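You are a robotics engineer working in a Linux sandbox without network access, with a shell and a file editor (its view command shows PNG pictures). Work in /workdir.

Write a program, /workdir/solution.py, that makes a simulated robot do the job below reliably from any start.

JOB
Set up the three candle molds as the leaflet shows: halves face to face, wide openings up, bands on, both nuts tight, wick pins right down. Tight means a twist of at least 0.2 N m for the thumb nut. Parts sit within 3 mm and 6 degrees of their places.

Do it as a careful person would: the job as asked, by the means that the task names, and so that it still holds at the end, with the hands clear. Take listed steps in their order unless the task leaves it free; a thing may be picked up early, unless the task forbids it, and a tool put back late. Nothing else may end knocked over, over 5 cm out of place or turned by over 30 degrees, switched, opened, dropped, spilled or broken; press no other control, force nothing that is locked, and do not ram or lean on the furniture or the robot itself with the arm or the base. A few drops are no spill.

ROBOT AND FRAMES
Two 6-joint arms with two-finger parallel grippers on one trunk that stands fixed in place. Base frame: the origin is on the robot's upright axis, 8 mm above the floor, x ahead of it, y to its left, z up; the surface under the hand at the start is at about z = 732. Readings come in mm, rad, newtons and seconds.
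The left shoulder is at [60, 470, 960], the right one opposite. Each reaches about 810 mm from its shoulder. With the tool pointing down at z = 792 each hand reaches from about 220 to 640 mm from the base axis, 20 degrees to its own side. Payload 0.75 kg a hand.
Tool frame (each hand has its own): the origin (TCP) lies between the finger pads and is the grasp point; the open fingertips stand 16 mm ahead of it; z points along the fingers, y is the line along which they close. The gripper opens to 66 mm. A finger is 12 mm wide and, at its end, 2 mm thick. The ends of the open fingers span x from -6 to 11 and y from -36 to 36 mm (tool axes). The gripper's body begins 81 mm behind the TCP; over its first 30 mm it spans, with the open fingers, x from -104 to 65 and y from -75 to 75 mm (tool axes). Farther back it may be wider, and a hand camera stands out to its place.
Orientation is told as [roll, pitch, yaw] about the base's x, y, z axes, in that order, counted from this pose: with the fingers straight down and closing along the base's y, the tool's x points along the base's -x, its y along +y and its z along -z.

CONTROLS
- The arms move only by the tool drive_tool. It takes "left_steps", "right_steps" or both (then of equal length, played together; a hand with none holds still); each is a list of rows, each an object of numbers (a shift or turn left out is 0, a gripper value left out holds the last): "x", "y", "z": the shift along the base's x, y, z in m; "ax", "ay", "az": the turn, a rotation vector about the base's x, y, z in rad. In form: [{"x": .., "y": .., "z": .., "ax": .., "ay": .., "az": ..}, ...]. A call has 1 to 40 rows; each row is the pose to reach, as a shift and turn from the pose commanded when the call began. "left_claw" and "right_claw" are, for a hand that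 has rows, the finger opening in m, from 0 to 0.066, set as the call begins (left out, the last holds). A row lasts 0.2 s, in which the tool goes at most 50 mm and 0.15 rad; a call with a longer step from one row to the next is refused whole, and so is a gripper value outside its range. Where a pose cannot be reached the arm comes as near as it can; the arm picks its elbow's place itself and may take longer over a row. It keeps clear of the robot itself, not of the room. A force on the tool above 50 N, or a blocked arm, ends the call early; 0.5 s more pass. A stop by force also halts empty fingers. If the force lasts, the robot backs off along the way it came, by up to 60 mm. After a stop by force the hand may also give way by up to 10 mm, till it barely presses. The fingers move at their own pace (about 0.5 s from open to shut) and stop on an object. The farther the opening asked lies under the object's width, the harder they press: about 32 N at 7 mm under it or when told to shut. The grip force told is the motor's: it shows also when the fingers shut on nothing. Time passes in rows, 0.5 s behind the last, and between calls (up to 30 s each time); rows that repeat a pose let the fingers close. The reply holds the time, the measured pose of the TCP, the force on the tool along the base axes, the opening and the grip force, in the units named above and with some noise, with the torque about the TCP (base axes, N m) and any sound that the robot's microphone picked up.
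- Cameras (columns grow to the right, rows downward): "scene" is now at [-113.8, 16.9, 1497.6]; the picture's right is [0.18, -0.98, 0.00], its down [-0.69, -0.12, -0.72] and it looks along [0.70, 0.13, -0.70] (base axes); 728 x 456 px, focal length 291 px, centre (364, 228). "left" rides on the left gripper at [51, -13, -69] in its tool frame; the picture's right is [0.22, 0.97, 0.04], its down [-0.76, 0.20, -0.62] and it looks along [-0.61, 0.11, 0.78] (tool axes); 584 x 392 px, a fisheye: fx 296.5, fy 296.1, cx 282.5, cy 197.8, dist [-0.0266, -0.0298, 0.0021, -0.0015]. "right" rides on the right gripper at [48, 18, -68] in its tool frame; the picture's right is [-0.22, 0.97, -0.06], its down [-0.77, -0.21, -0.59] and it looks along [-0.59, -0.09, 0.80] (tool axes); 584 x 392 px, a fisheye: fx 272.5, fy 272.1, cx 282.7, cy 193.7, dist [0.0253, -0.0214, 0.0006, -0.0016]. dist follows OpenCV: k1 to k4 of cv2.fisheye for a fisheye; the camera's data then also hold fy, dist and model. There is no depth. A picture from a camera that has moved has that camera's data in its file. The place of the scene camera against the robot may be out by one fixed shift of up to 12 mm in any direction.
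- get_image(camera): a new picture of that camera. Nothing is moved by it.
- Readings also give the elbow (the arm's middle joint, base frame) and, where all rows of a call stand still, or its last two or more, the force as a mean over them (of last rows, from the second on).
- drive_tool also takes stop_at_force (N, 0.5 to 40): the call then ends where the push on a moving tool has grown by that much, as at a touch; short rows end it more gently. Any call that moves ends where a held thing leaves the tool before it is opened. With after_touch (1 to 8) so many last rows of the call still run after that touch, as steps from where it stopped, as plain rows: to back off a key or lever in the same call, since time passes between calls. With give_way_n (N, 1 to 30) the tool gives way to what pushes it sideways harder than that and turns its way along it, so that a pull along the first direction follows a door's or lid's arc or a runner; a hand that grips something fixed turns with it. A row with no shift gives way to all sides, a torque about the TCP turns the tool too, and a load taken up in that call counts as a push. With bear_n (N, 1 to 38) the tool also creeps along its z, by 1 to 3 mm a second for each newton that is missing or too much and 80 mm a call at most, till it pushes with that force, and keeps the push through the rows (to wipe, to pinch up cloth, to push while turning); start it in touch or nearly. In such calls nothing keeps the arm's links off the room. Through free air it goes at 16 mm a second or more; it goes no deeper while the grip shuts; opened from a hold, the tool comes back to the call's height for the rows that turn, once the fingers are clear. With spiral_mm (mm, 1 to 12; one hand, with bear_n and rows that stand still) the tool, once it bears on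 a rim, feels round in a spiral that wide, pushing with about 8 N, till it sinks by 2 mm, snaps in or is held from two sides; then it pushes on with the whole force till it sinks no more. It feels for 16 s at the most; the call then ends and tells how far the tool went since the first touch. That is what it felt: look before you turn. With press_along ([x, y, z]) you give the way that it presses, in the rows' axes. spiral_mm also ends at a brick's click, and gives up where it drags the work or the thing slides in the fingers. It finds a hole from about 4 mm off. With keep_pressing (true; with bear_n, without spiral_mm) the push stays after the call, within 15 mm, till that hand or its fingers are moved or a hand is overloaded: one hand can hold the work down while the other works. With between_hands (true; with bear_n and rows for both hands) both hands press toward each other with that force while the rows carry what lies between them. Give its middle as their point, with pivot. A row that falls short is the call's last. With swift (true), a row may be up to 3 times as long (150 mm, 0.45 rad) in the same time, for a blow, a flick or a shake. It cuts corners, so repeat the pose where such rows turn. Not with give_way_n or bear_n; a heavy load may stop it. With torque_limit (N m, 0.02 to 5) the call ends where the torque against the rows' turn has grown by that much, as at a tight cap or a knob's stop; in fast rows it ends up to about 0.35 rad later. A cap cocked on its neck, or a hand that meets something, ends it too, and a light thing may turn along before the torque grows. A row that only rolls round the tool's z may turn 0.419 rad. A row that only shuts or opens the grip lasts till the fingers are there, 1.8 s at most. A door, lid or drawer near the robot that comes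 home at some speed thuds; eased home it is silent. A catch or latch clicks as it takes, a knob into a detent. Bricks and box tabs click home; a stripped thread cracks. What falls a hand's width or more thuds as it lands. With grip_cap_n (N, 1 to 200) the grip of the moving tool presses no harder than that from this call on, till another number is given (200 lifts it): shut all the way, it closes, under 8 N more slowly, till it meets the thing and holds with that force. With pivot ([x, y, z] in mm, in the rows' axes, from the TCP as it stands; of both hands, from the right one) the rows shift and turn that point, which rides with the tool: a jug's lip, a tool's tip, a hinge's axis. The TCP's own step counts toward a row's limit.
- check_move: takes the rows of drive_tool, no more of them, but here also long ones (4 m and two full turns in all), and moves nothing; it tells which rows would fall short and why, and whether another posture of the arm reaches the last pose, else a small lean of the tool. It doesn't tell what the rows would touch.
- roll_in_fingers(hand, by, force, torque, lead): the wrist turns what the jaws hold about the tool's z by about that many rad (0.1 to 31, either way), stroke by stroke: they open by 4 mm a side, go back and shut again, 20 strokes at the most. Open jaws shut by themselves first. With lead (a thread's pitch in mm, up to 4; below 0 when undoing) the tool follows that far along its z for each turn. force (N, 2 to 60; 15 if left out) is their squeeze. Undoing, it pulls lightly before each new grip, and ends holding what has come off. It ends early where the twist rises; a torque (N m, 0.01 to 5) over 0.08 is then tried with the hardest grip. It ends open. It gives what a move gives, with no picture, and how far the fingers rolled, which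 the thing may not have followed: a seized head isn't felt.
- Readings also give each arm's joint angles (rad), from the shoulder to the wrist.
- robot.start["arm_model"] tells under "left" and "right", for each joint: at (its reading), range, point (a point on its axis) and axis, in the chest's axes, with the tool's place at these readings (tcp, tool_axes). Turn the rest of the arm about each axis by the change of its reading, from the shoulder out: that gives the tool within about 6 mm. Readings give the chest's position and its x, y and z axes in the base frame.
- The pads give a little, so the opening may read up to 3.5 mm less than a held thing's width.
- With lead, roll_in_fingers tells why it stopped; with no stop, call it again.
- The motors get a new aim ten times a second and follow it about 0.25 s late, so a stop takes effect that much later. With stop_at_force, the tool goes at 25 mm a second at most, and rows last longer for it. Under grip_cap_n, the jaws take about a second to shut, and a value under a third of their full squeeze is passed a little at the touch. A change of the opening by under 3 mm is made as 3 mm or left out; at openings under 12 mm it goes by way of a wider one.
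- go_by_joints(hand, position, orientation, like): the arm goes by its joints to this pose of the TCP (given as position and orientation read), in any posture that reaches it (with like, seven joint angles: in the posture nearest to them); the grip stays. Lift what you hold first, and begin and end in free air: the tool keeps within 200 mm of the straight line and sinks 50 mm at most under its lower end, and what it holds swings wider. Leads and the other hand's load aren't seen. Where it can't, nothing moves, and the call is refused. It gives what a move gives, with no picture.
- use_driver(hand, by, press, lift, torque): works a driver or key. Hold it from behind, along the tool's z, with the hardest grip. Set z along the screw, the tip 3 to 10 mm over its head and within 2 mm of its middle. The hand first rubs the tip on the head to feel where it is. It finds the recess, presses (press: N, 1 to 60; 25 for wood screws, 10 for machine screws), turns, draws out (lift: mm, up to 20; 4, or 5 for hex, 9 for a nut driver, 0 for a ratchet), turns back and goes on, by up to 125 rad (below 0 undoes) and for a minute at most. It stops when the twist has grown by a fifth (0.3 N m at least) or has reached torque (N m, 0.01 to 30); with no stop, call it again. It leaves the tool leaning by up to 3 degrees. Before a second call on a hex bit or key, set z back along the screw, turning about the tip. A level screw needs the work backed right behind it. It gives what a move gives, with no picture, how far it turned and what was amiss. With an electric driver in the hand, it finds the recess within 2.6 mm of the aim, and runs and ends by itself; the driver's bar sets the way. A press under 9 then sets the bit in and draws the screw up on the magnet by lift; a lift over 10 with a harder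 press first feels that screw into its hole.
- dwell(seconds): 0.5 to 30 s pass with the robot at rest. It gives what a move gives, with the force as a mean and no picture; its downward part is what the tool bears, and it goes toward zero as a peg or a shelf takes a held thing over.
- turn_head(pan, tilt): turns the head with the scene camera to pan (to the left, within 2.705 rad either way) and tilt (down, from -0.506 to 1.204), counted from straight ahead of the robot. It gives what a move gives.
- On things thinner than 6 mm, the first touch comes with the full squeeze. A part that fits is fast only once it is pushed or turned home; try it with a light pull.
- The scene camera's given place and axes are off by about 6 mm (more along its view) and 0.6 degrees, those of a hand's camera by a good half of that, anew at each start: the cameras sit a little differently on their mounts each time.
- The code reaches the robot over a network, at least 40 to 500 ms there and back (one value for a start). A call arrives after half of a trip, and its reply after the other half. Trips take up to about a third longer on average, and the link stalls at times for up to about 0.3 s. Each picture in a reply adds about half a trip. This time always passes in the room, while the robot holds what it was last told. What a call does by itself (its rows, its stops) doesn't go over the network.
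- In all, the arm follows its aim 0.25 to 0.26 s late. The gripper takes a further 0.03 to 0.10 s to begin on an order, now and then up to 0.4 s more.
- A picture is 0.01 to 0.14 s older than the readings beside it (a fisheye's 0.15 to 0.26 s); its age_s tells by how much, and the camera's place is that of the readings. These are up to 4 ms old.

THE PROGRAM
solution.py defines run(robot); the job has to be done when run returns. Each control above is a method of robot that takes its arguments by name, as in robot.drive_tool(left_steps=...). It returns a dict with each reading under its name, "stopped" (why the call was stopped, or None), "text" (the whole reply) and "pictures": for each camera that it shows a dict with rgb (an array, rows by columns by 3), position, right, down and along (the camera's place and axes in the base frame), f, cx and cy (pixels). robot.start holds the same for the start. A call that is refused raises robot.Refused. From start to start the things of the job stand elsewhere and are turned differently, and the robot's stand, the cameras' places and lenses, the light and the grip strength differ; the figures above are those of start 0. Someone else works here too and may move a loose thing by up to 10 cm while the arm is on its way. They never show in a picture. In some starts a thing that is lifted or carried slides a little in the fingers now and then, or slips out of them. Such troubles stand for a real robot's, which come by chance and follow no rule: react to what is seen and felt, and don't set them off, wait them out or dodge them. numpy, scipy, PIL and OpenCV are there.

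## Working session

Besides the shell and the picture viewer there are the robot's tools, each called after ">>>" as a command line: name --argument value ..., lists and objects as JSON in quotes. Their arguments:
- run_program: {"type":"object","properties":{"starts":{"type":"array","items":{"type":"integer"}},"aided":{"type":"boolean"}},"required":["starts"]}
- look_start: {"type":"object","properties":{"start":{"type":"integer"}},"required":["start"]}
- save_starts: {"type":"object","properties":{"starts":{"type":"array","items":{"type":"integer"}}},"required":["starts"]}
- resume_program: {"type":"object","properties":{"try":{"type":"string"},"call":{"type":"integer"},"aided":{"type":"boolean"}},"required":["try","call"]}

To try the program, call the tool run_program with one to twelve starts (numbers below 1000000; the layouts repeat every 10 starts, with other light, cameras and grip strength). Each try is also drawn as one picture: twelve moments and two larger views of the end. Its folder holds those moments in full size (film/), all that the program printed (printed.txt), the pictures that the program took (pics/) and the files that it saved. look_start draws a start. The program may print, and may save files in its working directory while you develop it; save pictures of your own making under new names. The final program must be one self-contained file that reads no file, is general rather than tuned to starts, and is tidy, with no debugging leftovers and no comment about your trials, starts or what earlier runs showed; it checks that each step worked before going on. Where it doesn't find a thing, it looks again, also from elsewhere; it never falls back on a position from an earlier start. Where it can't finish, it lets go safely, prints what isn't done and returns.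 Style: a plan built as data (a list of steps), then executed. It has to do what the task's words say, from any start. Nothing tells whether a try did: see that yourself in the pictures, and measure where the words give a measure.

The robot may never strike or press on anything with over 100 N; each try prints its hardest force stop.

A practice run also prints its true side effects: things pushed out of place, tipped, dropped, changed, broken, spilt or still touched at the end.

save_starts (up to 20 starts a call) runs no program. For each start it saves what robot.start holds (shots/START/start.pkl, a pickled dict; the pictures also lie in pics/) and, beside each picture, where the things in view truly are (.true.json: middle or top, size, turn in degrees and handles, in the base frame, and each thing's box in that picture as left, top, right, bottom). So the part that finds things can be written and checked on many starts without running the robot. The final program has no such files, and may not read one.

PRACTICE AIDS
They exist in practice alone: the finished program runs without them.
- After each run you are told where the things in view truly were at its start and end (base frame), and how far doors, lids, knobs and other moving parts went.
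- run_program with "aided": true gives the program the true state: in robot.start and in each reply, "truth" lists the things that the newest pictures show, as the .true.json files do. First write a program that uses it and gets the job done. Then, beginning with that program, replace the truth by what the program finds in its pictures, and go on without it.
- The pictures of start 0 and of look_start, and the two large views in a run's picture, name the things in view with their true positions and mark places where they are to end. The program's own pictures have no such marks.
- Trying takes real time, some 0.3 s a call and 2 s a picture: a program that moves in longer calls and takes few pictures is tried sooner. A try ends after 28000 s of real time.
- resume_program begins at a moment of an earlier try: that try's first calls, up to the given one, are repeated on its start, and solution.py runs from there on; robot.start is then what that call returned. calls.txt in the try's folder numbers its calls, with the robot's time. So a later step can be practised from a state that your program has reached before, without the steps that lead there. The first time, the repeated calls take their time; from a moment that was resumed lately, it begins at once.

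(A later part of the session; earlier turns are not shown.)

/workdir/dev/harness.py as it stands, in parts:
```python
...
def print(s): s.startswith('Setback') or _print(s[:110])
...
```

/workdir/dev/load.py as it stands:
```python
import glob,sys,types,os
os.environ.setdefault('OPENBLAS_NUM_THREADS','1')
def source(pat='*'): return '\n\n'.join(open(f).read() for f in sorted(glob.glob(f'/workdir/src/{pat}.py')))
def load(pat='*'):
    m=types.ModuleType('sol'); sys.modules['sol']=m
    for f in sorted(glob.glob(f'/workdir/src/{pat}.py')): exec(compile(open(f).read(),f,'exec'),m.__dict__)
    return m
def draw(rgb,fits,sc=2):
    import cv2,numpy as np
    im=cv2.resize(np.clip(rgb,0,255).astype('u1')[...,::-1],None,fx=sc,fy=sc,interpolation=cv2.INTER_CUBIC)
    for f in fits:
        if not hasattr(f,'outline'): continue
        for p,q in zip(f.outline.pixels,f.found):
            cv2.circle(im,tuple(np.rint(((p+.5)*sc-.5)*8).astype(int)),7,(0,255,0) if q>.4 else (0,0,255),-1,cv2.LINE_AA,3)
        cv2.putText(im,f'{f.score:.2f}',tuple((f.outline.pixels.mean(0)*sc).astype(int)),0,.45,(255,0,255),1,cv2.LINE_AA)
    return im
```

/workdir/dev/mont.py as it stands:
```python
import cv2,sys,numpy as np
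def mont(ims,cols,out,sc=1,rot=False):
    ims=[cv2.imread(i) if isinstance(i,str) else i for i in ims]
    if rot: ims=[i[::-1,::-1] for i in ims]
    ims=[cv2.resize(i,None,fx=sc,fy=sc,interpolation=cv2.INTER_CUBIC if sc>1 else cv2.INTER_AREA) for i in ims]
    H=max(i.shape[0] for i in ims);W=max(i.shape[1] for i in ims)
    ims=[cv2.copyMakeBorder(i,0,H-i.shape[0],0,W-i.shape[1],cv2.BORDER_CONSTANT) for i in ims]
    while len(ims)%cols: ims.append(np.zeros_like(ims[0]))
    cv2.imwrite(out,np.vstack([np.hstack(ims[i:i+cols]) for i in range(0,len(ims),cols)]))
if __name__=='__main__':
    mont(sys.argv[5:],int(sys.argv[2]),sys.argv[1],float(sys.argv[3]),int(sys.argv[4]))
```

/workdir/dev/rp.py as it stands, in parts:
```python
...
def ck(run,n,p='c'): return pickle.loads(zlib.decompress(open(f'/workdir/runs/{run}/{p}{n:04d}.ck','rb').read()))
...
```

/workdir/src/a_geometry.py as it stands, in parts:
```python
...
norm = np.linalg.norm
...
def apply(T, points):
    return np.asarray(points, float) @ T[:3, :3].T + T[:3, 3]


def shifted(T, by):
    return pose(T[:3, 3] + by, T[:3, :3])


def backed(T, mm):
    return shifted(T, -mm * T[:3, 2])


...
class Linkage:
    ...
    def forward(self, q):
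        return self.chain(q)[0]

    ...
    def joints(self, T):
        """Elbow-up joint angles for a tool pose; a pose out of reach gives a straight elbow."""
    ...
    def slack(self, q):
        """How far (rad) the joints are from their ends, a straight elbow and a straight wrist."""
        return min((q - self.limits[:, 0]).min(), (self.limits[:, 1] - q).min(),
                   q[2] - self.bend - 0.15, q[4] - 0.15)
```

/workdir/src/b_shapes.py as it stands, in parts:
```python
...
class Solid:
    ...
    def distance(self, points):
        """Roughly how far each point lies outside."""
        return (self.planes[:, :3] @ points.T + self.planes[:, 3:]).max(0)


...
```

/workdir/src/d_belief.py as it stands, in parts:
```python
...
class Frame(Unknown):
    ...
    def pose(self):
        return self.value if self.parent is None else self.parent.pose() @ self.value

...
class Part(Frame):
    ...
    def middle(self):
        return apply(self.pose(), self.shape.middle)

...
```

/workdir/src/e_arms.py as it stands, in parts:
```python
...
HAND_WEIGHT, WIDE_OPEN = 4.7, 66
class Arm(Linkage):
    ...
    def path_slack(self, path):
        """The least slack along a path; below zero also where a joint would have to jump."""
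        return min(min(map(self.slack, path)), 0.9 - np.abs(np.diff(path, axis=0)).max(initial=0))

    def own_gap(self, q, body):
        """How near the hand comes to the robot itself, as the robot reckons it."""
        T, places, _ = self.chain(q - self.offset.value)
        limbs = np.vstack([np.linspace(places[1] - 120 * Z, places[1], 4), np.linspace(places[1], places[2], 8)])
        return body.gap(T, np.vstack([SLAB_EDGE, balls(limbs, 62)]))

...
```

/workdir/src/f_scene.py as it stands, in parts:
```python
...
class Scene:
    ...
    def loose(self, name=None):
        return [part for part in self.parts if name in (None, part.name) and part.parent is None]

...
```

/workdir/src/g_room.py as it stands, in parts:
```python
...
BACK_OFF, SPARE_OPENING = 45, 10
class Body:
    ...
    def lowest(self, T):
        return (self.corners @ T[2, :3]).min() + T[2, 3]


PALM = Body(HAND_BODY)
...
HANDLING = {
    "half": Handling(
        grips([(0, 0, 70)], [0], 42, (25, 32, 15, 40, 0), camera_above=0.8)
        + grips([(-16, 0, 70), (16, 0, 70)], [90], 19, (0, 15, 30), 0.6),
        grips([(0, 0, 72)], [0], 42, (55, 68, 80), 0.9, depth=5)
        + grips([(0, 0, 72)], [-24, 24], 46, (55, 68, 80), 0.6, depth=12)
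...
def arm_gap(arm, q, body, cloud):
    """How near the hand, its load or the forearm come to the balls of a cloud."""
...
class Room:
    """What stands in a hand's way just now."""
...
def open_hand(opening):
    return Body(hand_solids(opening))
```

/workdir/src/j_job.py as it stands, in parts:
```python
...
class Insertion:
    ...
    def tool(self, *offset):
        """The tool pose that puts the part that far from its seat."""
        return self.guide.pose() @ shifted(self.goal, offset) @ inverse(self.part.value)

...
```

```bash
cd /workdir && ls runs | tail -8; grep -n "SETBACK\|=====" runs/026_start19/trace.txt | head -50; ls runs/026_start19/*.ck | tail -30 | tr '\n' ' '; ls runs/026_start19/
```

```text
025_start10
025_start12
025_start17
025_start19
026_start14
026_start16
026_start19
026_start25
1:0 0s ===== 0 find the parts cpu 1
32:26 89s ===== 1 bring the base within reach cpu 47
77:114 313s ===== 2 stand the left rear half in the base cpu 72
83:122 339s ===== holding cpu 77
96:138 377s ===== 3 stand the middle rear half in the base cpu 78
102:146 400s ===== holding cpu 82
112:158 418s ===== 4 stand the right rear half in the base cpu 83
118:166 440s ===== holding cpu 87
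122:170 446s SETBACK the half has slipped out
127:179 471s ===== 4 stand the right rear half in the base cpu 91
144:210 568s ===== holding cpu 108
154:224 591s ===== 5 stand the left front half against it cpu 108
166:238 627s SETBACK the half has slipped out
171:247 659s ===== 5 stand the left front half against it cpu 120
187:277 753s ===== holding cpu 133
199:293 791s ===== 6 stand the middle front half against it cpu 134
217:320 863s ===== holding cpu 146
229:335 896s ===== 7 stand the right front half against it cpu 147
233:339 910s SETBACK the half can't be reached
236:346 938s ===== 7 stand the right front half against it cpu 150
240:352 959s SETBACK the half can't be reached
243:359 987s ===== 7 stand the right front half against it cpu 154
247:365 1008s SETBACK the half can't be reached
250:372 1036s ===== 7 stand the right front half against it cpu 157
254:378 1057s SETBACK the half can't be reached
257:385 1085s ===== 7 stand the right front half against it cpu 160
261:391 1106s SETBACK the half can't be reached
264:398 1134s ===== 7 stand the right front half against it cpu 163
268:404 1155s SETBACK the half can't be reached
271:411 1184s ===== 7 stand the right front half against it cpu 167
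275:417 1204s SETBACK the half can't be reached
278:424 1233s ===== 7 stand the right front half against it cpu 170
282:430 1253s SETBACK the half can't be reached
285:437 1282s ===== 7 stand the right front half against it cpu 173
289:443 1302s SETBACK the half can't be reached
292:450 1330s ===== 7 stand the right front half against it cpu 177
296:456 1351s SETBACK the half can't be reached
299:463 1379s ===== 7 stand the right front half against it cpu 180
303:469 1400s SETBACK the half can't be reached
306:476 1428s ===== 7 stand the right front half against it cpu 183
310:482 1449s SETBACK the half can't be reached
311:482 1449s ===== returned cpu 185
runs/026_start19/l0356.ck runs/026_start19/l0359.ck runs/026_start19/l0361.ck runs/026_start19/l0369.ck runs/026_start19/l0372.ck runs/026_start19/l0374.ck runs/026_start19/l0382.ck runs/026_start19/l0385.ck runs/026_start19/l0387.ck runs/026_start19/l0395.ck runs/026_start19/l0398.ck runs/026_start19/l0400.ck runs/026_start19/l0408.ck runs/026_start19/l0411.ck runs/026_start19/l0413.ck runs/026_start19/l0421.ck runs/026_start19/l0424.ck runs/026_start19/l0426.ck runs/026_start19/l0434.ck runs/026_start19/l0437.ck runs/026_start19/l0439.ck runs/026_start19/l0447.ck runs/026_start19/l0450.ck runs/026_start19/l0452.ck runs/026_start19/l0460.ck runs/026_start19/l0463.ck runs/026_start19/l0465.ck runs/026_start19/l0473.ck runs/026_start19/l0476.ck runs/026_start19/l0478.ck c0000.ck
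c0026.ck
c0114.ck
c0122.ck
c0138.ck
c0146.ck
c0158.ck
c0166.ck
c0179.ck
c0210.ck
c0224.ck
c0247.ck
c0277.ck
c0293.ck
c0320.ck
c0335.ck
c0346.ck
c0359.ck
c0372.ck
c0385.ck
c0398.ck
c0411.ck
c0424.ck
c0437.ck
c0450.ck
c0463.ck
c0476.ck
calls.txt
film
film.png
l0009.ck
l0012.ck
l0014.ck
l0016.ck
l0018.ck
l0020.ck
l0022.ck
l0024.ck
l0026.ck
l0031.ck
l0035.ck
l0040.ck
l0042.ck
l0050.ck
l0054.ck
l0059.ck
l0061.ck
l0070.ck
l0071.ck
l0084.ck
l0087.ck
l0092.ck
l0093.ck
l0111.ck
l0114.ck
l0116.ck
l0118.ck
l0123.ck
l0126.ck
l0128.ck
l0138.ck
l0140.ck
l0142.ck
l0147.ck
l0149.ck
l0158.ck
l0160.ck
l0162.ck
l0167.ck
l0174.ck
l0177.ck
l0179.ck
l0181.ck
l0187.ck
l0194.ck
l0197.ck
l0203.ck
l0206.ck
l0211.ck
l0214.ck
l0224.ck
l0226.ck
l0228.ck
l0232.ck
l0237.ck
l0242.ck
l0245.ck
l0247.ck
l0249.ck
l0255.ck
l0260.ck
l0263.ck
l0270.ck
l0273.ck
l0278.ck
l0281.ck
l0283.ck
l0293.ck
l0295.ck
l0297.ck
l0301.ck
l0306.ck
l0308.ck
l0314.ck
l0316.ck
l0321.ck
l0324.ck
l0326.ck
l0335.ck
l0337.ck
l0343.ck
l0346.ck
l0348.ck
l0356.ck
l0359.ck
l0361.ck
l0369.ck
l0372.ck
l0374.ck
l0382.ck
l0385.ck
l0387.ck
l0395.ck
l0398.ck
l0400.ck
l0408.ck
l0411.ck
l0413.ck
l0421.ck
l0424.ck
l0426.ck
l0434.ck
l0437.ck
l0439.ck
l0447.ck
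l0450.ck
l0452.ck
l0460.ck
l0463.ck
l0465.ck
l0473.ck
l0476.ck
l0478.ck
log.pkl
o0004.jpg
o0007.jpg
o0009.jpg
o0012.jpg
o0014.jpg
o0016.jpg
o0018.jpg
o0020.jpg
o0022.jpg
o0024.jpg
o0026.jpg
o0029.jpg
o0031.jpg
o0033.jpg
o0035.jpg
o0040.jpg
o0042.jpg
o0048.jpg
o0050.jpg
o0052.jpg
o0054.jpg
o0059.jpg
o0061.jpg
o0067.jpg
o0070.jpg
o0071.jpg
o0084.jpg
o0087.jpg
o0089.jpg
o0092.jpg
o0093.jpg
o0111.jpg
o0114.jpg
o0116.jpg
o0118.jpg
o0123.jpg
o0126.jpg
o0128.jpg
o0138.jpg
o0140.jpg
o0142.jpg
o0147.jpg
o0149.jpg
o0158.jpg
o0160.jpg
o0162.jpg
o0167.jpg
o0174.jpg
o0177.jpg
o0179.jpg
o0181.jpg
o0185.jpg
o0187.jpg
o0194.jpg
o0197.jpg
o0203.jpg
o0206.jpg
o0211.jpg
o0214.jpg
o0224.jpg
o0226.jpg
o0228.jpg
o0230.jpg
o0232.jpg
o0237.jpg
o0242.jpg
o0245.jpg
o0247.jpg
o0249.jpg
o0253.jpg
o0255.jpg
o0260.jpg
o0263.jpg
o0270.jpg
o0273.jpg
o0278.jpg
o0281.jpg
o0283.jpg
o0293.jpg
o0295.jpg
o0297.jpg
o0299.jpg
o0301.jpg
o0306.jpg
o0308.jpg
o0314.jpg
o0316.jpg
o0321.jpg
o0324.jpg
o0326.jpg
o0335.jpg
o0337.jpg
o0339.jpg
o0343.jpg
o0346.jpg
o0348.jpg
o0352.jpg
o0356.jpg
o0359.jpg
o0361.jpg
o0365.jpg
o0369.jpg
o0372.jpg
o0374.jpg
o0378.jpg
o0382.jpg
o0385.jpg
o0387.jpg
o0391.jpg
o0395.jpg
o0398.jpg
o0400.jpg
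o0404.jpg
o0408.jpg
o0411.jpg
o0413.jpg
o0417.jpg
o0421.jpg
o0424.jpg
o0426.jpg
o0430.jpg
o0434.jpg
o0437.jpg
o0439.jpg
o0443.jpg
o0447.jpg
o0450.jpg
o0452.jpg
o0456.jpg
o0460.jpg
o0463.jpg
o0465.jpg
o0469.jpg
o0473.jpg
o0476.jpg
o0478.jpg
o0482.jpg
pics
printed.txt
solution.py
trace.txt
```

```bash
cd /workdir && cat src/e_arms.py; sed -n 1,235p src/b_shapes.py
```

```text
# --------------------------------------------------------------------------
# The arms
# --------------------------------------------------------------------------

JOINT_OFFSET = np.array([0.02, 0.01, 0.012, 0.05, 0.05, 0.05])
JOINT_DRIFT = np.array([0.7, 0.8, 0.8, 1.5, 1.5, 3.0]) / 1000
JOINT_FRICTION = np.array([1.8, 10.5, 6.5, 3.0, 3.8, 3.0]) / 1000
JOINT_GIVE = np.array([0, 7.7, 6.8, 0, 0, 0]) / 1e6
HAND_WEIGHT, WIDE_OPEN = 4.7, 66


class Arm(Linkage):
    """One arm. Its true joint angles are the read ones plus a fixed offset and a drift that changes as it moves.

    The joints are soft: each comes to rest behind its command by its sag and its friction.
    trim is what has been found of that lag beyond the usual; load (N) is the weight that the hand bears.
    """

    def __init__(self, belief, start, side):
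        super().__init__(start, side)
        self.side = side
        self.offset = Unknown(belief, np.zeros(6), np.diag(JOINT_OFFSET ** 2))
        self.drift = Unknown(belief, np.zeros(6), np.diag(JOINT_DRIFT ** 2))
        self.reading = self.joints(read_pose(start, side))
        self.signs = np.sign((np.delete(start["arm_model"][side]["axis"], 2, 0) * self.chain(self.reading)[2]).sum(1))
        self.trim, self.way, self.friction, self.load = np.zeros(6), np.zeros(6), JOINT_FRICTION, 0
        self.command = self.reading + 0.7 * self.sag(self.reading)
        self.opening, self.twist = start[side + "_gripper_width"], 0.0
        self.camera = Frame(belief, self, inverse(read_pose(start, side)) @ View(start["pictures"][side]).given,
                            np.zeros((6, 6)))

    def read(self, reply):
        """Merge the read tool pose and the read joint angles."""
        q = self.joints(read_pose(reply, self.side))
        J = self.motion(q) / np.array([0.1] * 3 + [0.0009] * 3)[:, None]
        apart = wrap(self.signs * np.delete(reply[self.side + "_joint angles"], 2) - q)
        if np.abs(apart).max() < 0.02:
            q = q + np.linalg.solve(J.T @ J * 0.0006 ** 2 + np.eye(6), apart)
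        kept = np.exp(-norm(q - self.reading) / 0.8 - min(0.02, 10 * norm(q - self.reading)))
        self.drift.value = kept * self.drift.value
        self.drift.renew(kept * self.drift.own(), np.diag((1 - kept ** 2) * JOINT_DRIFT ** 2))
        self.reading, self.opening = q, reply[self.side + "_gripper_width"]
        self.twist = reply[self.side + "_ft_torque"][2]

    def calibrated(self):
        return self.offset.belief.cov.diagonal()[self.offset.span()].sum() < 0.9 * JOINT_OFFSET @ JOINT_OFFSET

    def angles(self):
        return self.reading + self.offset.value + self.drift.value

    def pose(self):
        return self.forward(self.angles())

    def jacobian(self):
        return self.motion(self.angles()) @ (self.offset.own() + self.drift.own())

    def solids(self, q=None):
        T = self.pose() if q is None else self.forward(q)
        return [solid.placed(T) for solid in hand_solids(self.opening)]

    def sag(self, q):
        T, places, _ = self.chain(q)
        moments = HAND_WEIGHT * (apply(T, -110 * Z) - places) + self.load * (T[:3, 3] - places)
        return -JOINT_GIVE * (moments @ rot(q[0] * Z)[:, 0])

    def commands(self, path):
        """The commands that take the arm through these true joint angles."""
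        last, commands = self.angles(), []
        for q in path:
            moving = np.abs(q - last) > 0.0006
            self.way = np.where(moving, np.sign(q - last), self.way)
            last = np.where(moving, q, last)
            commands.append(q - self.offset.value - self.drift.value
                            + self.sag(q) + self.friction * self.way + self.trim)
        return list(np.clip(commands, self.limits[:, 0] + 0.03, self.limits[:, 1] - 0.03))

    def strain(self):
        """How much farther than usual the joints are behind their command."""
        return self.command - self.reading - self.sag(self.angles()) - self.trim

    def note_lag(self, gain):
        """Learn from where the arm came to rest in free air. A trim that lasts is an error in the command's record."""
        lag = self.strain() - self.friction * self.way
        self.trim = self.trim + gain * lag.clip(-0.02, 0.02)
        if gain and not self.load:
            lasting = self.trim - (1 - gain / 5) * self.trim.clip(-0.008, 0.008)
            self.trim, self.command = self.trim - lasting, self.command - lasting
            self.friction = np.clip(self.friction + 0.1 * gain * lag * self.way * (np.abs(lag).max() < 0.012),
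                                    0.4 * JOINT_FRICTION, 2 * JOINT_FRICTION)

    def rows(self, commands):
        """The commands as rows of drive_tool."""
        origin, rows = self.forward(self.command), []
        for T in map(self.forward, commands):
            step = np.r_[(T[:3, 3] - origin[:3, 3]) / 1000, rotvec(T[:3, :3] @ origin[:3, :3].T)]
            rows.append(dict(zip(("x", "y", "z", "ax", "ay", "az"), step.tolist())))
        self.command = commands[-1]
        return rows

    def stride(self, q0, q1, mm, rad):
        """How many rows of at most that length lie between two postures."""
        steps = np.array([self.motion(q) @ (q1 - q0) for q in np.linspace(q0, q1, 3)])
        return int(max(norm(steps[:, :3], axis=1).max() / mm, norm(steps[:, 3:], axis=1).max() / rad,
                       np.abs(q1 - q0).max() / (1.6 * rad))) + 1

    def swing(self, q0, q1):
        """A path that is straight in the joints."""
        return list(np.linspace(q0, q1, self.stride(q0, q1, 42, 0.13) + 1)[1:])

    def line(self, T0, T1, mm=20):
        """A path that is straight in the room."""
        step = log(inverse(T0) @ T1)
        count = int(max(norm(step[:3]) / mm, norm(step[3:]) / 0.1)) + 1
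        return [self.joints(T) for T in between(T0, T1, count + 1)[1:]]

    def raised(self, T, mm):
        """A pose that much higher, drawn in toward the shoulder where it would be out of reach."""
        T = shifted(T, max(mm, 0) * Z)
        wrist = backed(T, self.hand)[:3, 3] - self.shoulder
        reach = np.sqrt(max((0.985 * (self.upper + self.fore)) ** 2 - wrist[2] ** 2, 0))
        return shifted(T, unit(wrist * (1, 1, 0)) * min(0, reach - norm(wrist[:2])) * (mm > 0))

    def path_slack(self, path):
        """The least slack along a path; below zero also where a joint would have to jump."""
        return min(min(map(self.slack, path)), 0.9 - np.abs(np.diff(path, axis=0)).max(initial=0))

    def own_gap(self, q, body):
        """How near the hand comes to the robot itself, as the robot reckons it."""
        T, places, _ = self.chain(q - self.offset.value)
        limbs = np.vstack([np.linspace(places[1] - 120 * Z, places[1], 4), np.linspace(places[1], places[2], 8)])
        return body.gap(T, np.vstack([SLAB_EDGE, balls(limbs, 62)]))

    def cloud(self, q=None):
        """Balls (x, y, z, radius) that cover the arm, as it stands or in another posture."""
        _, places, _ = self.chain(self.angles() if q is None else q)
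        limbs = np.vstack([np.linspace(places[1], places[2], 6), np.linspace(places[2], places[3], 8)])
        hand = np.vstack([np.linspace(solid.centre, solid.corners, 3).reshape(-1, 3) for solid in self.solids(q)])
        return np.vstack([balls(limbs, 70), balls(hand, 20)])
# --------------------------------------------------------------------------
# Shapes of the parts and of the hand
# --------------------------------------------------------------------------

# Sizes hold for a kit whose base is 300 long; the kit's scale is measured.
# A part's origin is the middle of its underside, its x the long way.
SOCKETS, STUDS = (-85, 0, 85), (-135, 135)
BASE_TOP, BRIDGE_TOP, STUD_TOP = 20, 132, 148

PLAIN, BLUE, BROWN, BRASS, RED, WHITE, BLACK, HOLLOW, STEEL = range(9)


class Solid:
    """A convex body, as its corners and its bounding planes."""

    def __init__(self, corners, planes=None):
        self.corners = np.array(corners, float)
        self.planes = np.unique(ConvexHull(self.corners).equations.round(5), axis=0) if planes is None else planes
        self.centre = self.corners.mean(0)
        self.radius = norm(self.corners - self.centre, axis=1).max()

    def placed(self, T, scale=1.0):
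        normals = self.planes[:, :3] @ T[:3, :3].T
        return Solid(apply(T, scale * self.corners), np.c_[normals, scale * self.planes[:, 3] - normals @ T[:3, 3]])

    def distance(self, points):
        """Roughly how far each point lies outside."""
        return (self.planes[:, :3] @ points.T + self.planes[:, 3:]).max(0)


def block(low, high):
    return Solid(list(itertools.product(*zip(low, high))))


def balls(centres, radius):
    return np.c_[centres, np.broadcast_to(radius, len(centres))]


class Shape:
    """A part's outline, as points along its edges, and the solids that it is made of.

    Each point has the edge's direction, the normals of the two faces that meet there,
    a signed radius where it stands for the side of a cylinder, its length of edge and its look.
    """

    def __init__(self, look, step):
        self.look, self.step = look, step
        self.rows, self.solids = [], []

    def edge(self, p, q, first, second, look=None, radius=0.0):
        p, q = np.array(p, float), np.array(q, float)
        count = max(2, round(norm(q - p) / self.step))
        for t in (np.arange(count) + 0.5) / count:
            self.rows.append(np.r_[p + t * (q - p), unit(q - p), first, second, radius,
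                                   norm(q - p) / count, self.look if look is None else look])

    def frame(self, low, high, z, up, out=1, look=None):
        (x0, y0), (x1, y1) = low[:2], high[:2]
        self.edge((x0, y0, z), (x1, y0, z), up * Z, -out * Y, look)
        self.edge((x0, y1, z), (x1, y1, z), up * Z, out * Y, look)
        self.edge((x0, y0, z), (x0, y1, z), up * Z, -out * X, look)
        self.edge((x1, y0, z), (x1, y1, z), up * Z, out * X, look)

    def box(self, low, high, solid=True):
        self.frame(low, high, low[2], -1)
        self.frame(low, high, high[2], 1)
        for (x, sx), (y, sy) in itertools.product(((low[0], -1), (high[0], 1)), ((low[1], -1), (high[1], 1))):
            self.edge((x, y, low[2]), (x, y, high[2]), sx * X, sy * Y)
        if solid:
            self.solids.append(block(low, high))

    def rim(self, centre, radius, up, out=1, look=None, arc=2 * np.pi):
        count = max(10, round(arc * radius / self.step))
        for a in (np.arange(count) + 0.5) / count * arc:
            radial = np.array([np.cos(a), np.sin(a), 0])
            self.rows.append(np.r_[centre + radius * radial, np.cross(Z, radial), up * Z, out * radial, 0,
                                   arc * radius / count, self.look if look is None else look])

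    def rod(self, x, z0, z1, radius, look=None):
        for side in (-1, 1):
            self.edge((x, 0, z0), (x, 0, z1), 0 * Z, 0 * Z, look, side * radius)
        self.solids.append(Solid([(x + radius * np.cos(a), radius * np.sin(a), z)
                                  for a in np.arange(10) * np.pi / 5 for z in (z0, z1)]))

    def erase(self, where):
        self.rows = [row for row in self.rows if not where(*row[:3])]

    def resting(self, R, point):
        """The pose in which the finished shape, so turned, rests with its middle over a point."""
        return pose(point - R @ self.middle * (1, 1, 0) - (self.corners @ R[2]).min() * Z, R)

    def scaled(self, scale=1.0):
        """The finished shape at that scale; its mark is the middle of what has its own look."""
        self.rows = rows = np.asarray(self.rows)
        shape = Shape(self.look, self.step)
        shape.along, shape.first, shape.second = (rows[:, i:i + 3] for i in (3, 6, 9))
        shape.points, shape.radius, shape.length = scale * rows[:, :3], scale * rows[:, 12], scale * rows[:, 13]
        shape.looks = rows[:, 14].astype(int)
        shape.solids = [solid.placed(np.eye(4), scale) for solid in self.solids]
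        shape.corners = np.vstack([solid.corners for solid in shape.solids] or [shape.points])
        shape.low, shape.high = shape.corners.min(0), shape.corners.max(0)
        shape.middle, shape.mark = (shape.low + shape.high) / 2, shape.points[shape.looks == self.look].mean(0)
        return shape


def base_shape():
    shape = Shape(PLAIN, 5)
    shape.box((-150, -36, 0), (150, 36, BASE_TOP))
    shape.erase(lambda x, y, z: z == 0)
    for x in SOCKETS:
        shape.frame((x - 21.6, -19.6), (x + 21.6, 19.6), BASE_TOP, 1, -1, HOLLOW)
    for x in STUDS:
        shape.rod(x, BASE_TOP, STUD_TOP, 4, STEEL)
    return shape


def half_shape():
    """The groove faces -y; the ledge for the band is on the back."""
    shape = Shape(BLUE, 3)
    shape.box((-21, -9.5, 0), (21, 9.5, 90))
    shape.erase(lambda x, y, z: z > 89 and y < 0 and abs(x) < 11.5)
    shape.rim((0, -9.5, 90), 11, 1, -1, PLAIN, np.pi)
    for x in (-11, 11):
        shape.edge((x, -9.5, 30), (x, -9.5, 89), -Y, -Y, PLAIN)
    shape.edge((-16, 12.5, 66), (16, 12.5, 66), Y, Y, PLAIN)
    shape.solids.append(block((-16, 9.5, 60), (16, 12.5, 66)))
    return shape


def band_shape():
    shape = Shape(BROWN, 4)
    shape.box((-24.8, -22.9, 0), (24.8, 22.9, 14), solid=False)
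    shape.frame((-21.8, -19.9), (21.8, 19.9), 14, 1, -1)
    shape.frame((-21.8, -19.9), (21.8, 19.9), 0, -1, -1, PLAIN)
    for side in (-1, 1):
        shape.solids += [block((-24.8, side * 19.9, 0), (24.8, side * 22.9, 14)),
                         block((side * 21.8, -22.9, 0), (side * 24.8, 22.9, 14))]
    return shape


def plate_shape():
    shape = Shape(WHITE, 5)
    shape.box((-150, -26, 0), (150, 26, 8))
    shape.step = 2.5
    for x in SOCKETS + STUDS:
        shape.rim((x, 0, 8), 4.4 if x in STUDS else 10.5, 1, -1, HOLLOW)
    return shape


def bridge_shape():
    shape = Shape(BLACK, 4)
    shape.box((-150, -8, 14), (150, 8, 26))
    for x in STUDS:
        shape.box((x - 12, -8, 0), (x + 12, 8, 14))
    shape.erase(lambda x, y, z: z == 14 and 122 < abs(x) < 149)
    for x in SOCKETS + STUDS:
        shape.rim((x, 0, 26), 4.4 if x in STUDS else 2.3, 1, -1, PLAIN)
    return shape


def nut_shape():
    shape = Shape(BRASS, 2.5)
    shape.rod(0, 3, 14, 14)
    shape.rim((0, 0, 3), 14, -1)
    shape.rim((0, 0, 14), 14, 1)
    shape.rim((0, 0, 14), 4, 1, -1, PLAIN)
    shape.rod(0, 0, 3, 8, PLAIN)
    shape.rim((0, 0, 0), 8, -1, 1, PLAIN)
    shape.rim((0, 0, 0), 4, -1, -1, PLAIN)
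    return shape


def pin_shape():
    shape = Shape(RED, 2.5)
    shape.rod(0, 123, 137, 7.5)
    shape.rim((0, 0, 122.6), 7.3, -1)
    shape.rim((0, 0, 137.3), 7.2, 1)
    shape.rod(0, 2, 123, 1.5, STEEL)
    return shape


# One finger in the tool frame, y counted outward from the edge with which it grips.
TIP = np.array([3.2, 0.0, 15.25])
FINGER = (
    [(8.1, 0, 15.25), (-1.7, 0, 15.25), (8.1, 2.1, 15.25), (-1.7, 2.1, 15.25), (19.3, 5.5, -40), (19.3, 26.3, -40),
     (-26.5, 6.9, -54), (-21.5, 26.3, -40), (-21, 7, -81), (-21, 27, -81), (21, 7, -81), (21, 27, -81)],
    [(x, y, z) for y in (6, 27) for x, z in ((19, -38), (26, -44), (28.5, -51), (26, -58), (19, -61))],
)
FINGERS = [(side, Solid(np.array(piece) * (1, side, 1))) for side in (-1, 1) for piece in FINGER]
HAND_BODY = [block((-32, -75, -115), (32, 75, -81)), block((-40, -50, -230), (40, 50, -110)),
             block((-104, -25, -150), (0, 25, -81)), block((30, -30, -115), (66, 30, -60))]

# The slab on which the robot's arms stand.
SLAB = block((-300, -650, 600), (186, 650, 833))
SLAB_EDGE = balls(np.linspace((186, -650, 833), (186, 650, 833), 130), 0)


def hand_solids(opening):
    return [solid.placed(pose(side * opening / 2 * Y)) for side, solid in FINGERS] + HAND_BODY


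def fingers_shape(opening):
    """The edges of both fingers that a hand camera sees against the background."""
    shape = Shape(BLACK, 2.0)
    corners = np.array([(8.1, 0, 15.25), (-1.67, 0, 15.23), (-25.09, 6.52, -50),
                        (8.1, 2.11, 15.25), (16.21, 19.73, -25)])
    for side in (-1, 1):
        front, back, root, outer, flank = (corners + (0, opening / 2, 0)) * (1, side, 1)
        inward = unit((0, -side, -0.1))
        shape.edge(front, back, inward, Z)
        shape.edge(back, root, inward, unit((-1, 0, 0.35)))
        shape.edge(outer, flank, unit((1, 0, 0.2)), unit((0, side, 0.43)))
    return shape.scaled()


def turns(axis, *degrees):
    return [rot(d * DEG * np.asarray(axis)) for d in degrees]


# count: how many there are; yaws: the headings to try; rests: which ways up it may lie, from upright to upside down;
# lean, raised: how far (degrees, mm) it may tilt or lie above the table; twins: turns that look much alike.
Kind = namedtuple("Kind", "shape count yaws rests lean raised twins")
AS_IS, ROLLS, FLIPS = turns(X, 0), turns(X, 0, 90, -90, 180), turns(X, 180) + turns(Y, 180)
KINDS = {
    "plate": Kind(plate_shape(), 1, range(0, 180, 3), AS_IS, 2, 20, AS_IS),
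    "bridge": Kind(bridge_shape(), 1, range(0, 180, 3), ROLLS, 2, 10, ROLLS),
    "base": Kind(base_shape(), 1, range(0, 180, 3), AS_IS, 0.1, 0.2, AS_IS),
    "half": Kind(half_shape(), 6, range(0, 360, 20), turns(X, 0, 90, -90) + turns(Y, 90, -90, 180), 2, 8,
                 turns(Z, *range(0, 360, 20)) + FLIPS),
    "pin": Kind(pin_shape(), 3, range(0, 360, 5), turns(X, 0, 87), 3, 15, AS_IS),
    "nut": Kind(nut_shape(), 2, range(0, 360, 20), turns(X, 0, 90, 180), 4, 10, turns(X, 0, 180)),
    "band": Kind(band_shape(), 3, range(0, 180, 10), turns(X, 0, 90) + turns(Y, 90), 6, 10,
                 turns(Z, *range(0, 180, 30))),
}
LOOSE_KINDS = [name for name in KINDS if name != "base"]
```

```bash
cd /workdir && sed -n 1,172p src/a_geometry.py | sed -n 95,172p; sed -n 229,240p runs/026_start19/trace.txt; sed -n 32,34p runs/026_start19/trace.txt; python3 dev/mont.py /tmp/a.jpg 2 0.6 0 runs/026_start19/o0004.jpg runs/026_start19/o0337.jpg runs/026_start19/o0339.jpg
```

```text
def spread(mm, degrees):
    """Covariance of a pose from its standard deviations."""
    return np.diag(np.r_[np.ones(3) * mm, np.ones(3) * DEG * degrees] ** 2)


def angle(u, v):
    return np.arccos(np.clip(unit(u) @ unit(v), -1, 1))


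def heading(v):
    return np.arctan2(v[1], v[0])


def wrap(a, period=2 * np.pi):
    return (a + period / 2) % period - period / 2


def ramp(value, low, high):
    return np.clip((value - low) / (high - low), 0, 1)


def read_pose(reply, side):
    roll, pitch, yaw = reply[side + "_orientation"]
    return pose(reply[side + "_position"], rot(yaw * Z) @ rot(pitch * Y) @ rot(roll * X) @ TOOL_DOWN)


class Linkage:
    """Waist, shoulder, elbow, forearm roll, wrist pitch and tool roll of one arm."""

    AXES = (Z, Y, Y, Z, Y, Z)

    def __init__(self, start, side):
        model = start["arm_model"][side]
        points = np.array(model["point"])
        self.shoulder = points[1] + np.round(start["chest position"])
        self.upper = norm(points[3] - points[1])
        self.fore = norm(points[5] - points[3])
        self.hand = norm(model["tcp"] - points[5])
        self.bend = angle(points[3] - points[1], Z) - model["at"][1]
        self.limits = np.delete(model["range"], 2, axis=0)
        self.links = [0 * Z, self.upper * rot(self.bend * Y) @ Z, self.fore * Z, 0 * Z, 0 * Z, self.hand * Z]

    def chain(self, q):
        """The tool pose, the joints' places and the joints' axes."""
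        p, R = self.shoulder, np.eye(3)
        places, axes = [], []
        for value, axis, link in zip(q, self.AXES, self.links):
            places.append(p)
            axes.append(R @ axis)
            R = R @ rot(value * axis)
            p = p + R @ link
        return pose(p, R), np.array(places), np.array(axes)

    def forward(self, q):
        return self.chain(q)[0]

    def motion(self, q):
        """How the tool moves, in its own frame, with each joint."""
        T, places, axes = self.chain(q)
        return np.c_[np.cross(axes, T[:3, 3] - places) @ T[:3, :3], axes @ T[:3, :3]].T

    def joints(self, T):
        """Elbow-up joint angles for a tool pose; a pose out of reach gives a straight elbow."""
        wrist = T[:3, 3] - self.hand * T[:3, 2] - self.shoulder
        span = max(norm(wrist), 50.0)
        slope = angle(wrist, Z)
        a, b = self.upper, self.fore
        upper = slope - np.arccos(min(1, (a * a + span * span - b * b) / (2 * a * span)))
        fore = slope + np.arccos(min(1, (b * b + span * span - a * a) / (2 * b * span)))
        M = (rot(heading(wrist) * Z) @ rot(fore * Y)).T @ T[:3, :3]
        return np.array([heading(wrist), upper - self.bend, fore - upper + self.bend,
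                         heading(M[:, 2]), angle(M[:, 2], Z), np.arctan2(M[2, 1], -M[2, 0])])

    def slack(self, q):
        """How far (rad) the joints are from their ends, a straight elbow and a straight wrist."""
        return min((q - self.limits[:, 0]).min(), (self.limits[:, 1] - q).min(),
                   q[2] - self.bend - 0.15, q[4] - 0.15)
335 896s ===== 7 stand the right front half against it cpu 147
337 901s   look left *half:0.95/1
337 901s   turns half 0.95 by 0 lead 0.10 up 1.00
339 910s   direct 0 stopover 0 leaves [0.63, 0.63, 0.69]
339 910s SETBACK the half can't be reached
343 921s   look left *base:0.96/0
346 938s   look right *base:0.98/0 half:0.51/1
346 938s ===== 7 stand the right front half against it cpu 150
348 944s   look left *half:0.95/1
348 944s   turns half 0.95 by 0 lead 0.14 up 1.00
352 959s   direct 0 stopover 0 leaves [0.63, 0.63, 0.7]
352 959s SETBACK the half can't be reached
26 89s ===== 1 bring the base within reach cpu 47
26 89s scale 98.98 table 741.86 plate3[486  22] bridge3[396  42] base3[582  53] half3[673  66] half3[444 277] half3[329 171] half3[370 326] pin3[ 589 -229] pin3[ 597 -287] nut2[ 314 -100] band0[ 536 -296] half3[782 249] pin2[ 606 -346] nut3[ 379 -250] band1[ 536 -415] half1[794 417] band1[ 482 -217]
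29 102s   lifting place 13.03 [-2.0 -14.9 0.0 -0.0 0.0 5.5] []
```

View /tmp/a.jpg

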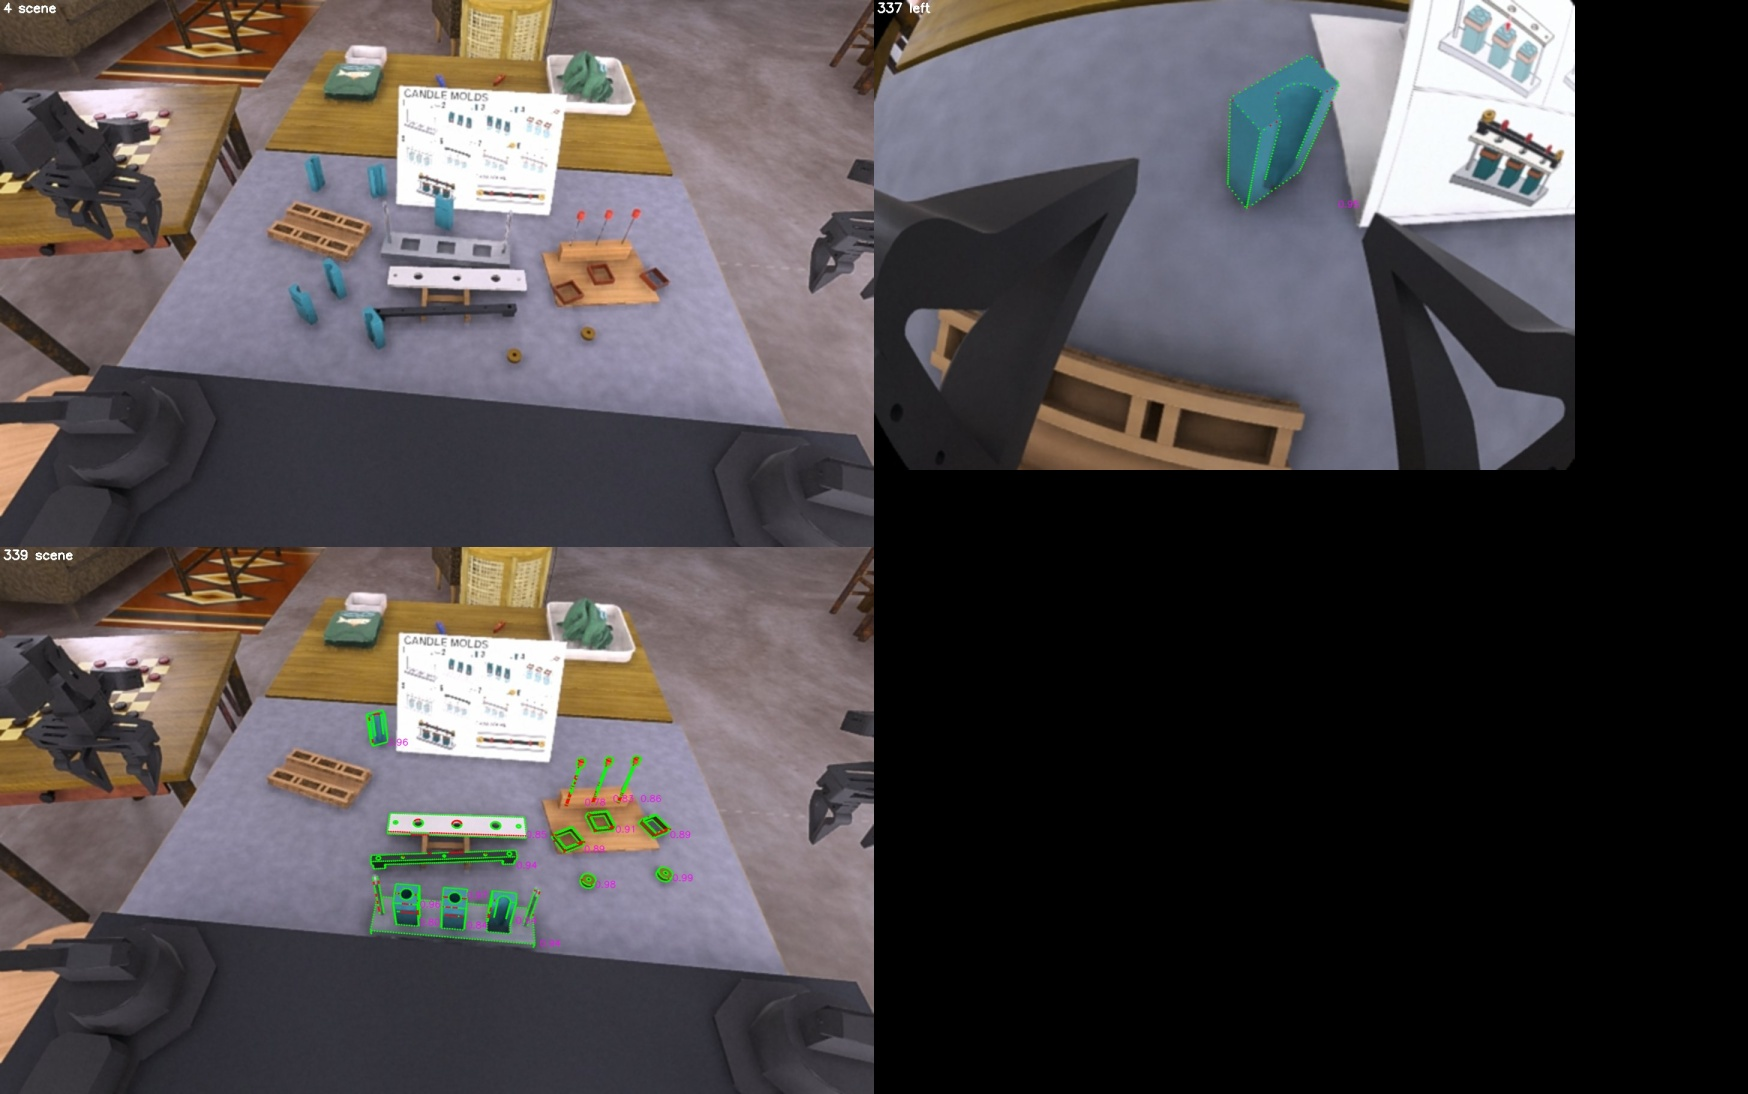

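```bash
cd /workdir && cat > dev/t_why.py <<'E'
import sys; sys.path.insert(0,'/workdir/dev')
from rp import *
from collections import Counter
def why(room,arm,T,width,lift):
    body=open_hand(round(min(width+SPARE_OPENING,WIDE_OPEN)))
    if body.lowest(T)<room.table-3: return 'low',0
    if arm.slack(arm.joints(T))<0: return 'reach',0
    poses=[backed(T,BACK_OFF),backed(T,BACK_OFF/2),T]+[shifted(T,h*lift*Z) for h in (0.3,0.6,1)]
    path=[arm.joints(P) for P in poses]
    if arm.path_slack(path)<0: return 'path',arm.path_slack(path)
    g={'cloud':[],'own':[],'palm':[],'wall':[]}
    for q in path:
        P=arm.forward(q); g['cloud'].append(arm_gap(arm,q,body,room.cloud)); g['own'].append(arm.own_gap(q,body)); g['palm'].append(PALM.lowest(P)-room.table-3); g['wall'].append(min(w.distance(apply(P,body.corners)).min() for w in room.walls))
    k=min(g,key=lambda k:min(g[k])); return (k if min(g[k])<0 else 'ok'),min(g[k])
if __name__=='__main__':
    j=ck(sys.argv[1],int(sys.argv[2]),sys.argv[4] if len(sys.argv)>4 else 'c'); name=sys.argv[3]
    print('walls',[w.corners[[0,4]] for w in j.walls])
    for part in j.loose(name):
        print(part.middle(),part.pose()[:3,:3].round(2).tolist(),part.trust); h=HANDLING[name]; room=Room(j,[part]); C=Counter(); best={}
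        for arm in j.arms:
            for i,g in enumerate(h.fitting+h.others):
                for turn in h.alike:
                    k,v=why(room,arm,g.tool(part.pose()@pose(R=turn),j.kit.scale),g.width*j.kit.scale,h.lift); C[arm.side,k]+=1; best[arm.side,k]=max(best.get((arm.side,k),-99),round(v,2))
        print(C,best)
E
python3 dev/t_why.py 026_start19 346 half; grep -n "SETBACK\|=====" runs/026_start14/trace.txt | tail -32 | head -14;  grep -n "SETBACK\|=====" runs/026_start16/trace.txt | tail -6; grep -n "SETBACK\|=====" runs/026_start25/trace.txt | tail -6
```

```text
walls [array([[ 755.88, -207.02,  735.82],
       [ 770.69,  217.03,  735.82]])]
[782.19 248.81 781.91] [[0.5, 0.86, 0.0], [-0.86, 0.5, 0.0], [-0.0, -0.0, 1.0]] 3
Counter({('left', 'reach'): 150, ('right', 'reach'): 150, ('left', 'low'): 76, ('right', 'low'): 76}) {('left', 'reach'): 0, ('left', 'low'): 0, ('right', 'reach'): 0, ('right', 'low'): 0}
283:422 1162s ===== 9 slide the middle band on cpu 174
289:431 1187s ===== holding cpu 179
300:445 1206s ===== 10 slide the right band on cpu 180
306:453 1224s ===== holding cpu 183
319:470 1259s ===== 11 lay the pouring plate over the studs cpu 185
325:481 1296s ===== holding cpu 188
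346:507 1341s ===== 12 set the pin bridge on the plate cpu 190
352:518 1368s ===== holding cpu 193
355:524 1388s SETBACK the bridge has slipped out
360:535 1426s ===== 12 set the pin bridge on the plate cpu 212
373:552 1490s SETBACK the bridge isn't where it was
379:567 1544s ===== 12 set the pin bridge on the plate cpu 240
389:577 1596s SETBACK the bridge can't be moved out of the way
392:585 1627s ===== 12 set the pin bridge on the plate cpu 246
803:1164 3488s SETBACK the pin can't be reached
806:1171 3517s ===== 23 push the right wick pin right down cpu 316
812:1178 3550s SETBACK the pin can't be reached
815:1185 3579s ===== 23 push the right wick pin right down cpu 321
821:1192 3611s SETBACK the pin can't be reached
822:1192 3611s ===== returned cpu 325
762:1085 2943s SETBACK the pin can't be reached
765:1092 2972s ===== 23 push the right wick pin right down cpu 314
771:1098 2997s SETBACK the pin can't be reached
774:1105 3025s ===== 23 push the right wick pin right down cpu 320
780:1111 3050s SETBACK the pin can't be reached
781:1111 3050s ===== returned cpu 324
```

```bash
cd /workdir && cat > /tmp/t1.py <<'E'
import sys; sys.path.insert(0,'/workdir/dev')
from rp import *
j=ck('026_start19',346); part=j.loose('half')[0]; arm=j.arms[0]; h=HANDLING['half']
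print(arm.shoulder,arm.upper,arm.fore,arm.hand,arm.bend,arm.limits.T)
L=[]
for i,g in enumerate(h.fitting+h.others):
    T=g.tool(part.pose(),j.kit.scale); q=arm.joints(T); w=norm(backed(T,arm.hand)[:3,3]-arm.shoulder)
    L.append((w,i,arm.slack(q),q,T[:3,2],g.width))
for l in sorted(L,key=lambda l:l[0])[:16]: print(round(l[0]),l[1],round(l[2],2),*l[3:])
E
python3 /tmp/t1.py; python3 dev/t_why.py 026_start16 1185 pin;  python3 dev/t_why.py 026_start25 1105 pin; python3 dev/t_why.py 026_start14 585 bridge
```

```text
[ 60. 470. 960.] 305.8537068599954 299.91922245831466 199.8225212532361 0.19617472618134713 [[-3.05 -1.82  0.03 -3.05 -1.83 -3.05]
 [ 3.05  1.22  3.11  3.05  2.2   3.05]]
573 85 -0.02 [-0.31  1.25  0.86  2.99  0.37 -3.01] [ 0.95 -0.25 -0.17] 43
573 84 -0.04 [-0.31  1.26  0.86  3.    0.38  0.12] [ 0.95 -0.25 -0.17] 43
576 82 -0.06 [-0.31  1.2   0.82  2.55  0.09  0.57] [ 0.9  -0.24 -0.37] 43
578 83 -0.08 [-0.31  1.2   0.81  2.4   0.07 -2.42] [ 0.9  -0.24 -0.37] 43
588 61 -0.1 [-0.44  1.32  0.69  1.95  0.58 -2.12] [ 0.98  0.11 -0.17] 46
588 60 -0.12 [-0.44  1.34  0.68  1.96  0.58  1.01] [ 0.98  0.11 -0.17] 46
590 58 -0.06 [-0.43  1.28  0.65  1.43  0.5   1.52] [ 0.92  0.1  -0.37] 46
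592 59 -0.06 [-0.42  1.28  0.63  1.39  0.5  -1.58] [ 0.92  0.1  -0.37] 46
593 80 -0.02 [-0.31  1.24  0.61  0.13  0.33  2.99] [ 0.79 -0.21 -0.57] 43
596 81 -0.03 [-0.31  1.26  0.56  0.11  0.37 -0.13] [ 0.79 -0.21 -0.57] 43
605 56 -0.16 [-0.41  1.38  0.31  0.7   0.68  2.25] [ 0.81  0.09 -0.57] 46
607 139 -0.17 [-0.14  1.39  0.2  -0.66  0.93 -2.21] [ 0.51 -0.57 -0.64] 20
608 57 -0.21 [-0.41  1.43  0.2   0.65  0.73 -0.82] [ 0.81  0.09 -0.57] 46
610 138 -0.16 [-0.14  1.39  0.2  -0.65  0.93  0.92] [ 0.51 -0.57 -0.64] 20
617 98 -0.33 [-0.04  1.56  0.2  -1.48  0.98  1.67] [ 0.49 -0.85 -0.17] 19
618 101 -0.27 [-0.06  1.49  0.2  -1.19  0.99 -1.68] [ 0.47 -0.8  -0.37] 19
walls [array([[ 724.51, -164.21,  738.27],
       [ 785.15,  267.29,  738.27]])]
[688.93 262.63 753.28] [[0.48, -0.45, 0.76], [0.58, -0.49, -0.65], [0.66, 0.75, 0.03]] 3
Counter({('left', 'low'): 313, ('right', 'low'): 313, ('left', 'reach'): 23, ('right', 'reach'): 23}) {('left', 'low'): 0, ('left', 'reach'): 0, ('right', 'low'): 0, ('right', 'reach'): 0}
walls [array([[ 679.64, -102.32,  731.97],
       [ 710.46,  338.37,  731.97]])]
[ 606.73 -262.18  767.51] [[0.24, 0.58, 0.78], [0.96, -0.02, -0.29], [-0.15, 0.82, -0.56]] 3
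Counter({('left', 'low'): 336, ('right', 'low'): 336}) {('left', 'low'): 0, ('right', 'low'): 0}
walls [array([[637.84,  94.62, 735.29],
       [619.4 , 446.51, 735.29]])]
[ 384.55 -198.07  753.86] [[-0.51, -0.04, -0.86], [0.86, 0.05, -0.51], [0.07, -1.0, 0.01]] 3
Counter({('left', 'low'): 196, ('right', 'low'): 196, ('left', 'reach'): 36, ('right', 'ok'): 32, ('right', 'cloud'): 8, ('left', 'cloud'): 4}) {('left', 'low'): 0, ('left', 'reach'): 0, ('left', 'cloud'): -20.06, ('right', 'low'): 0, ('right', 'ok'): 40.0, ('right', 'cloud'): -12.43}
```

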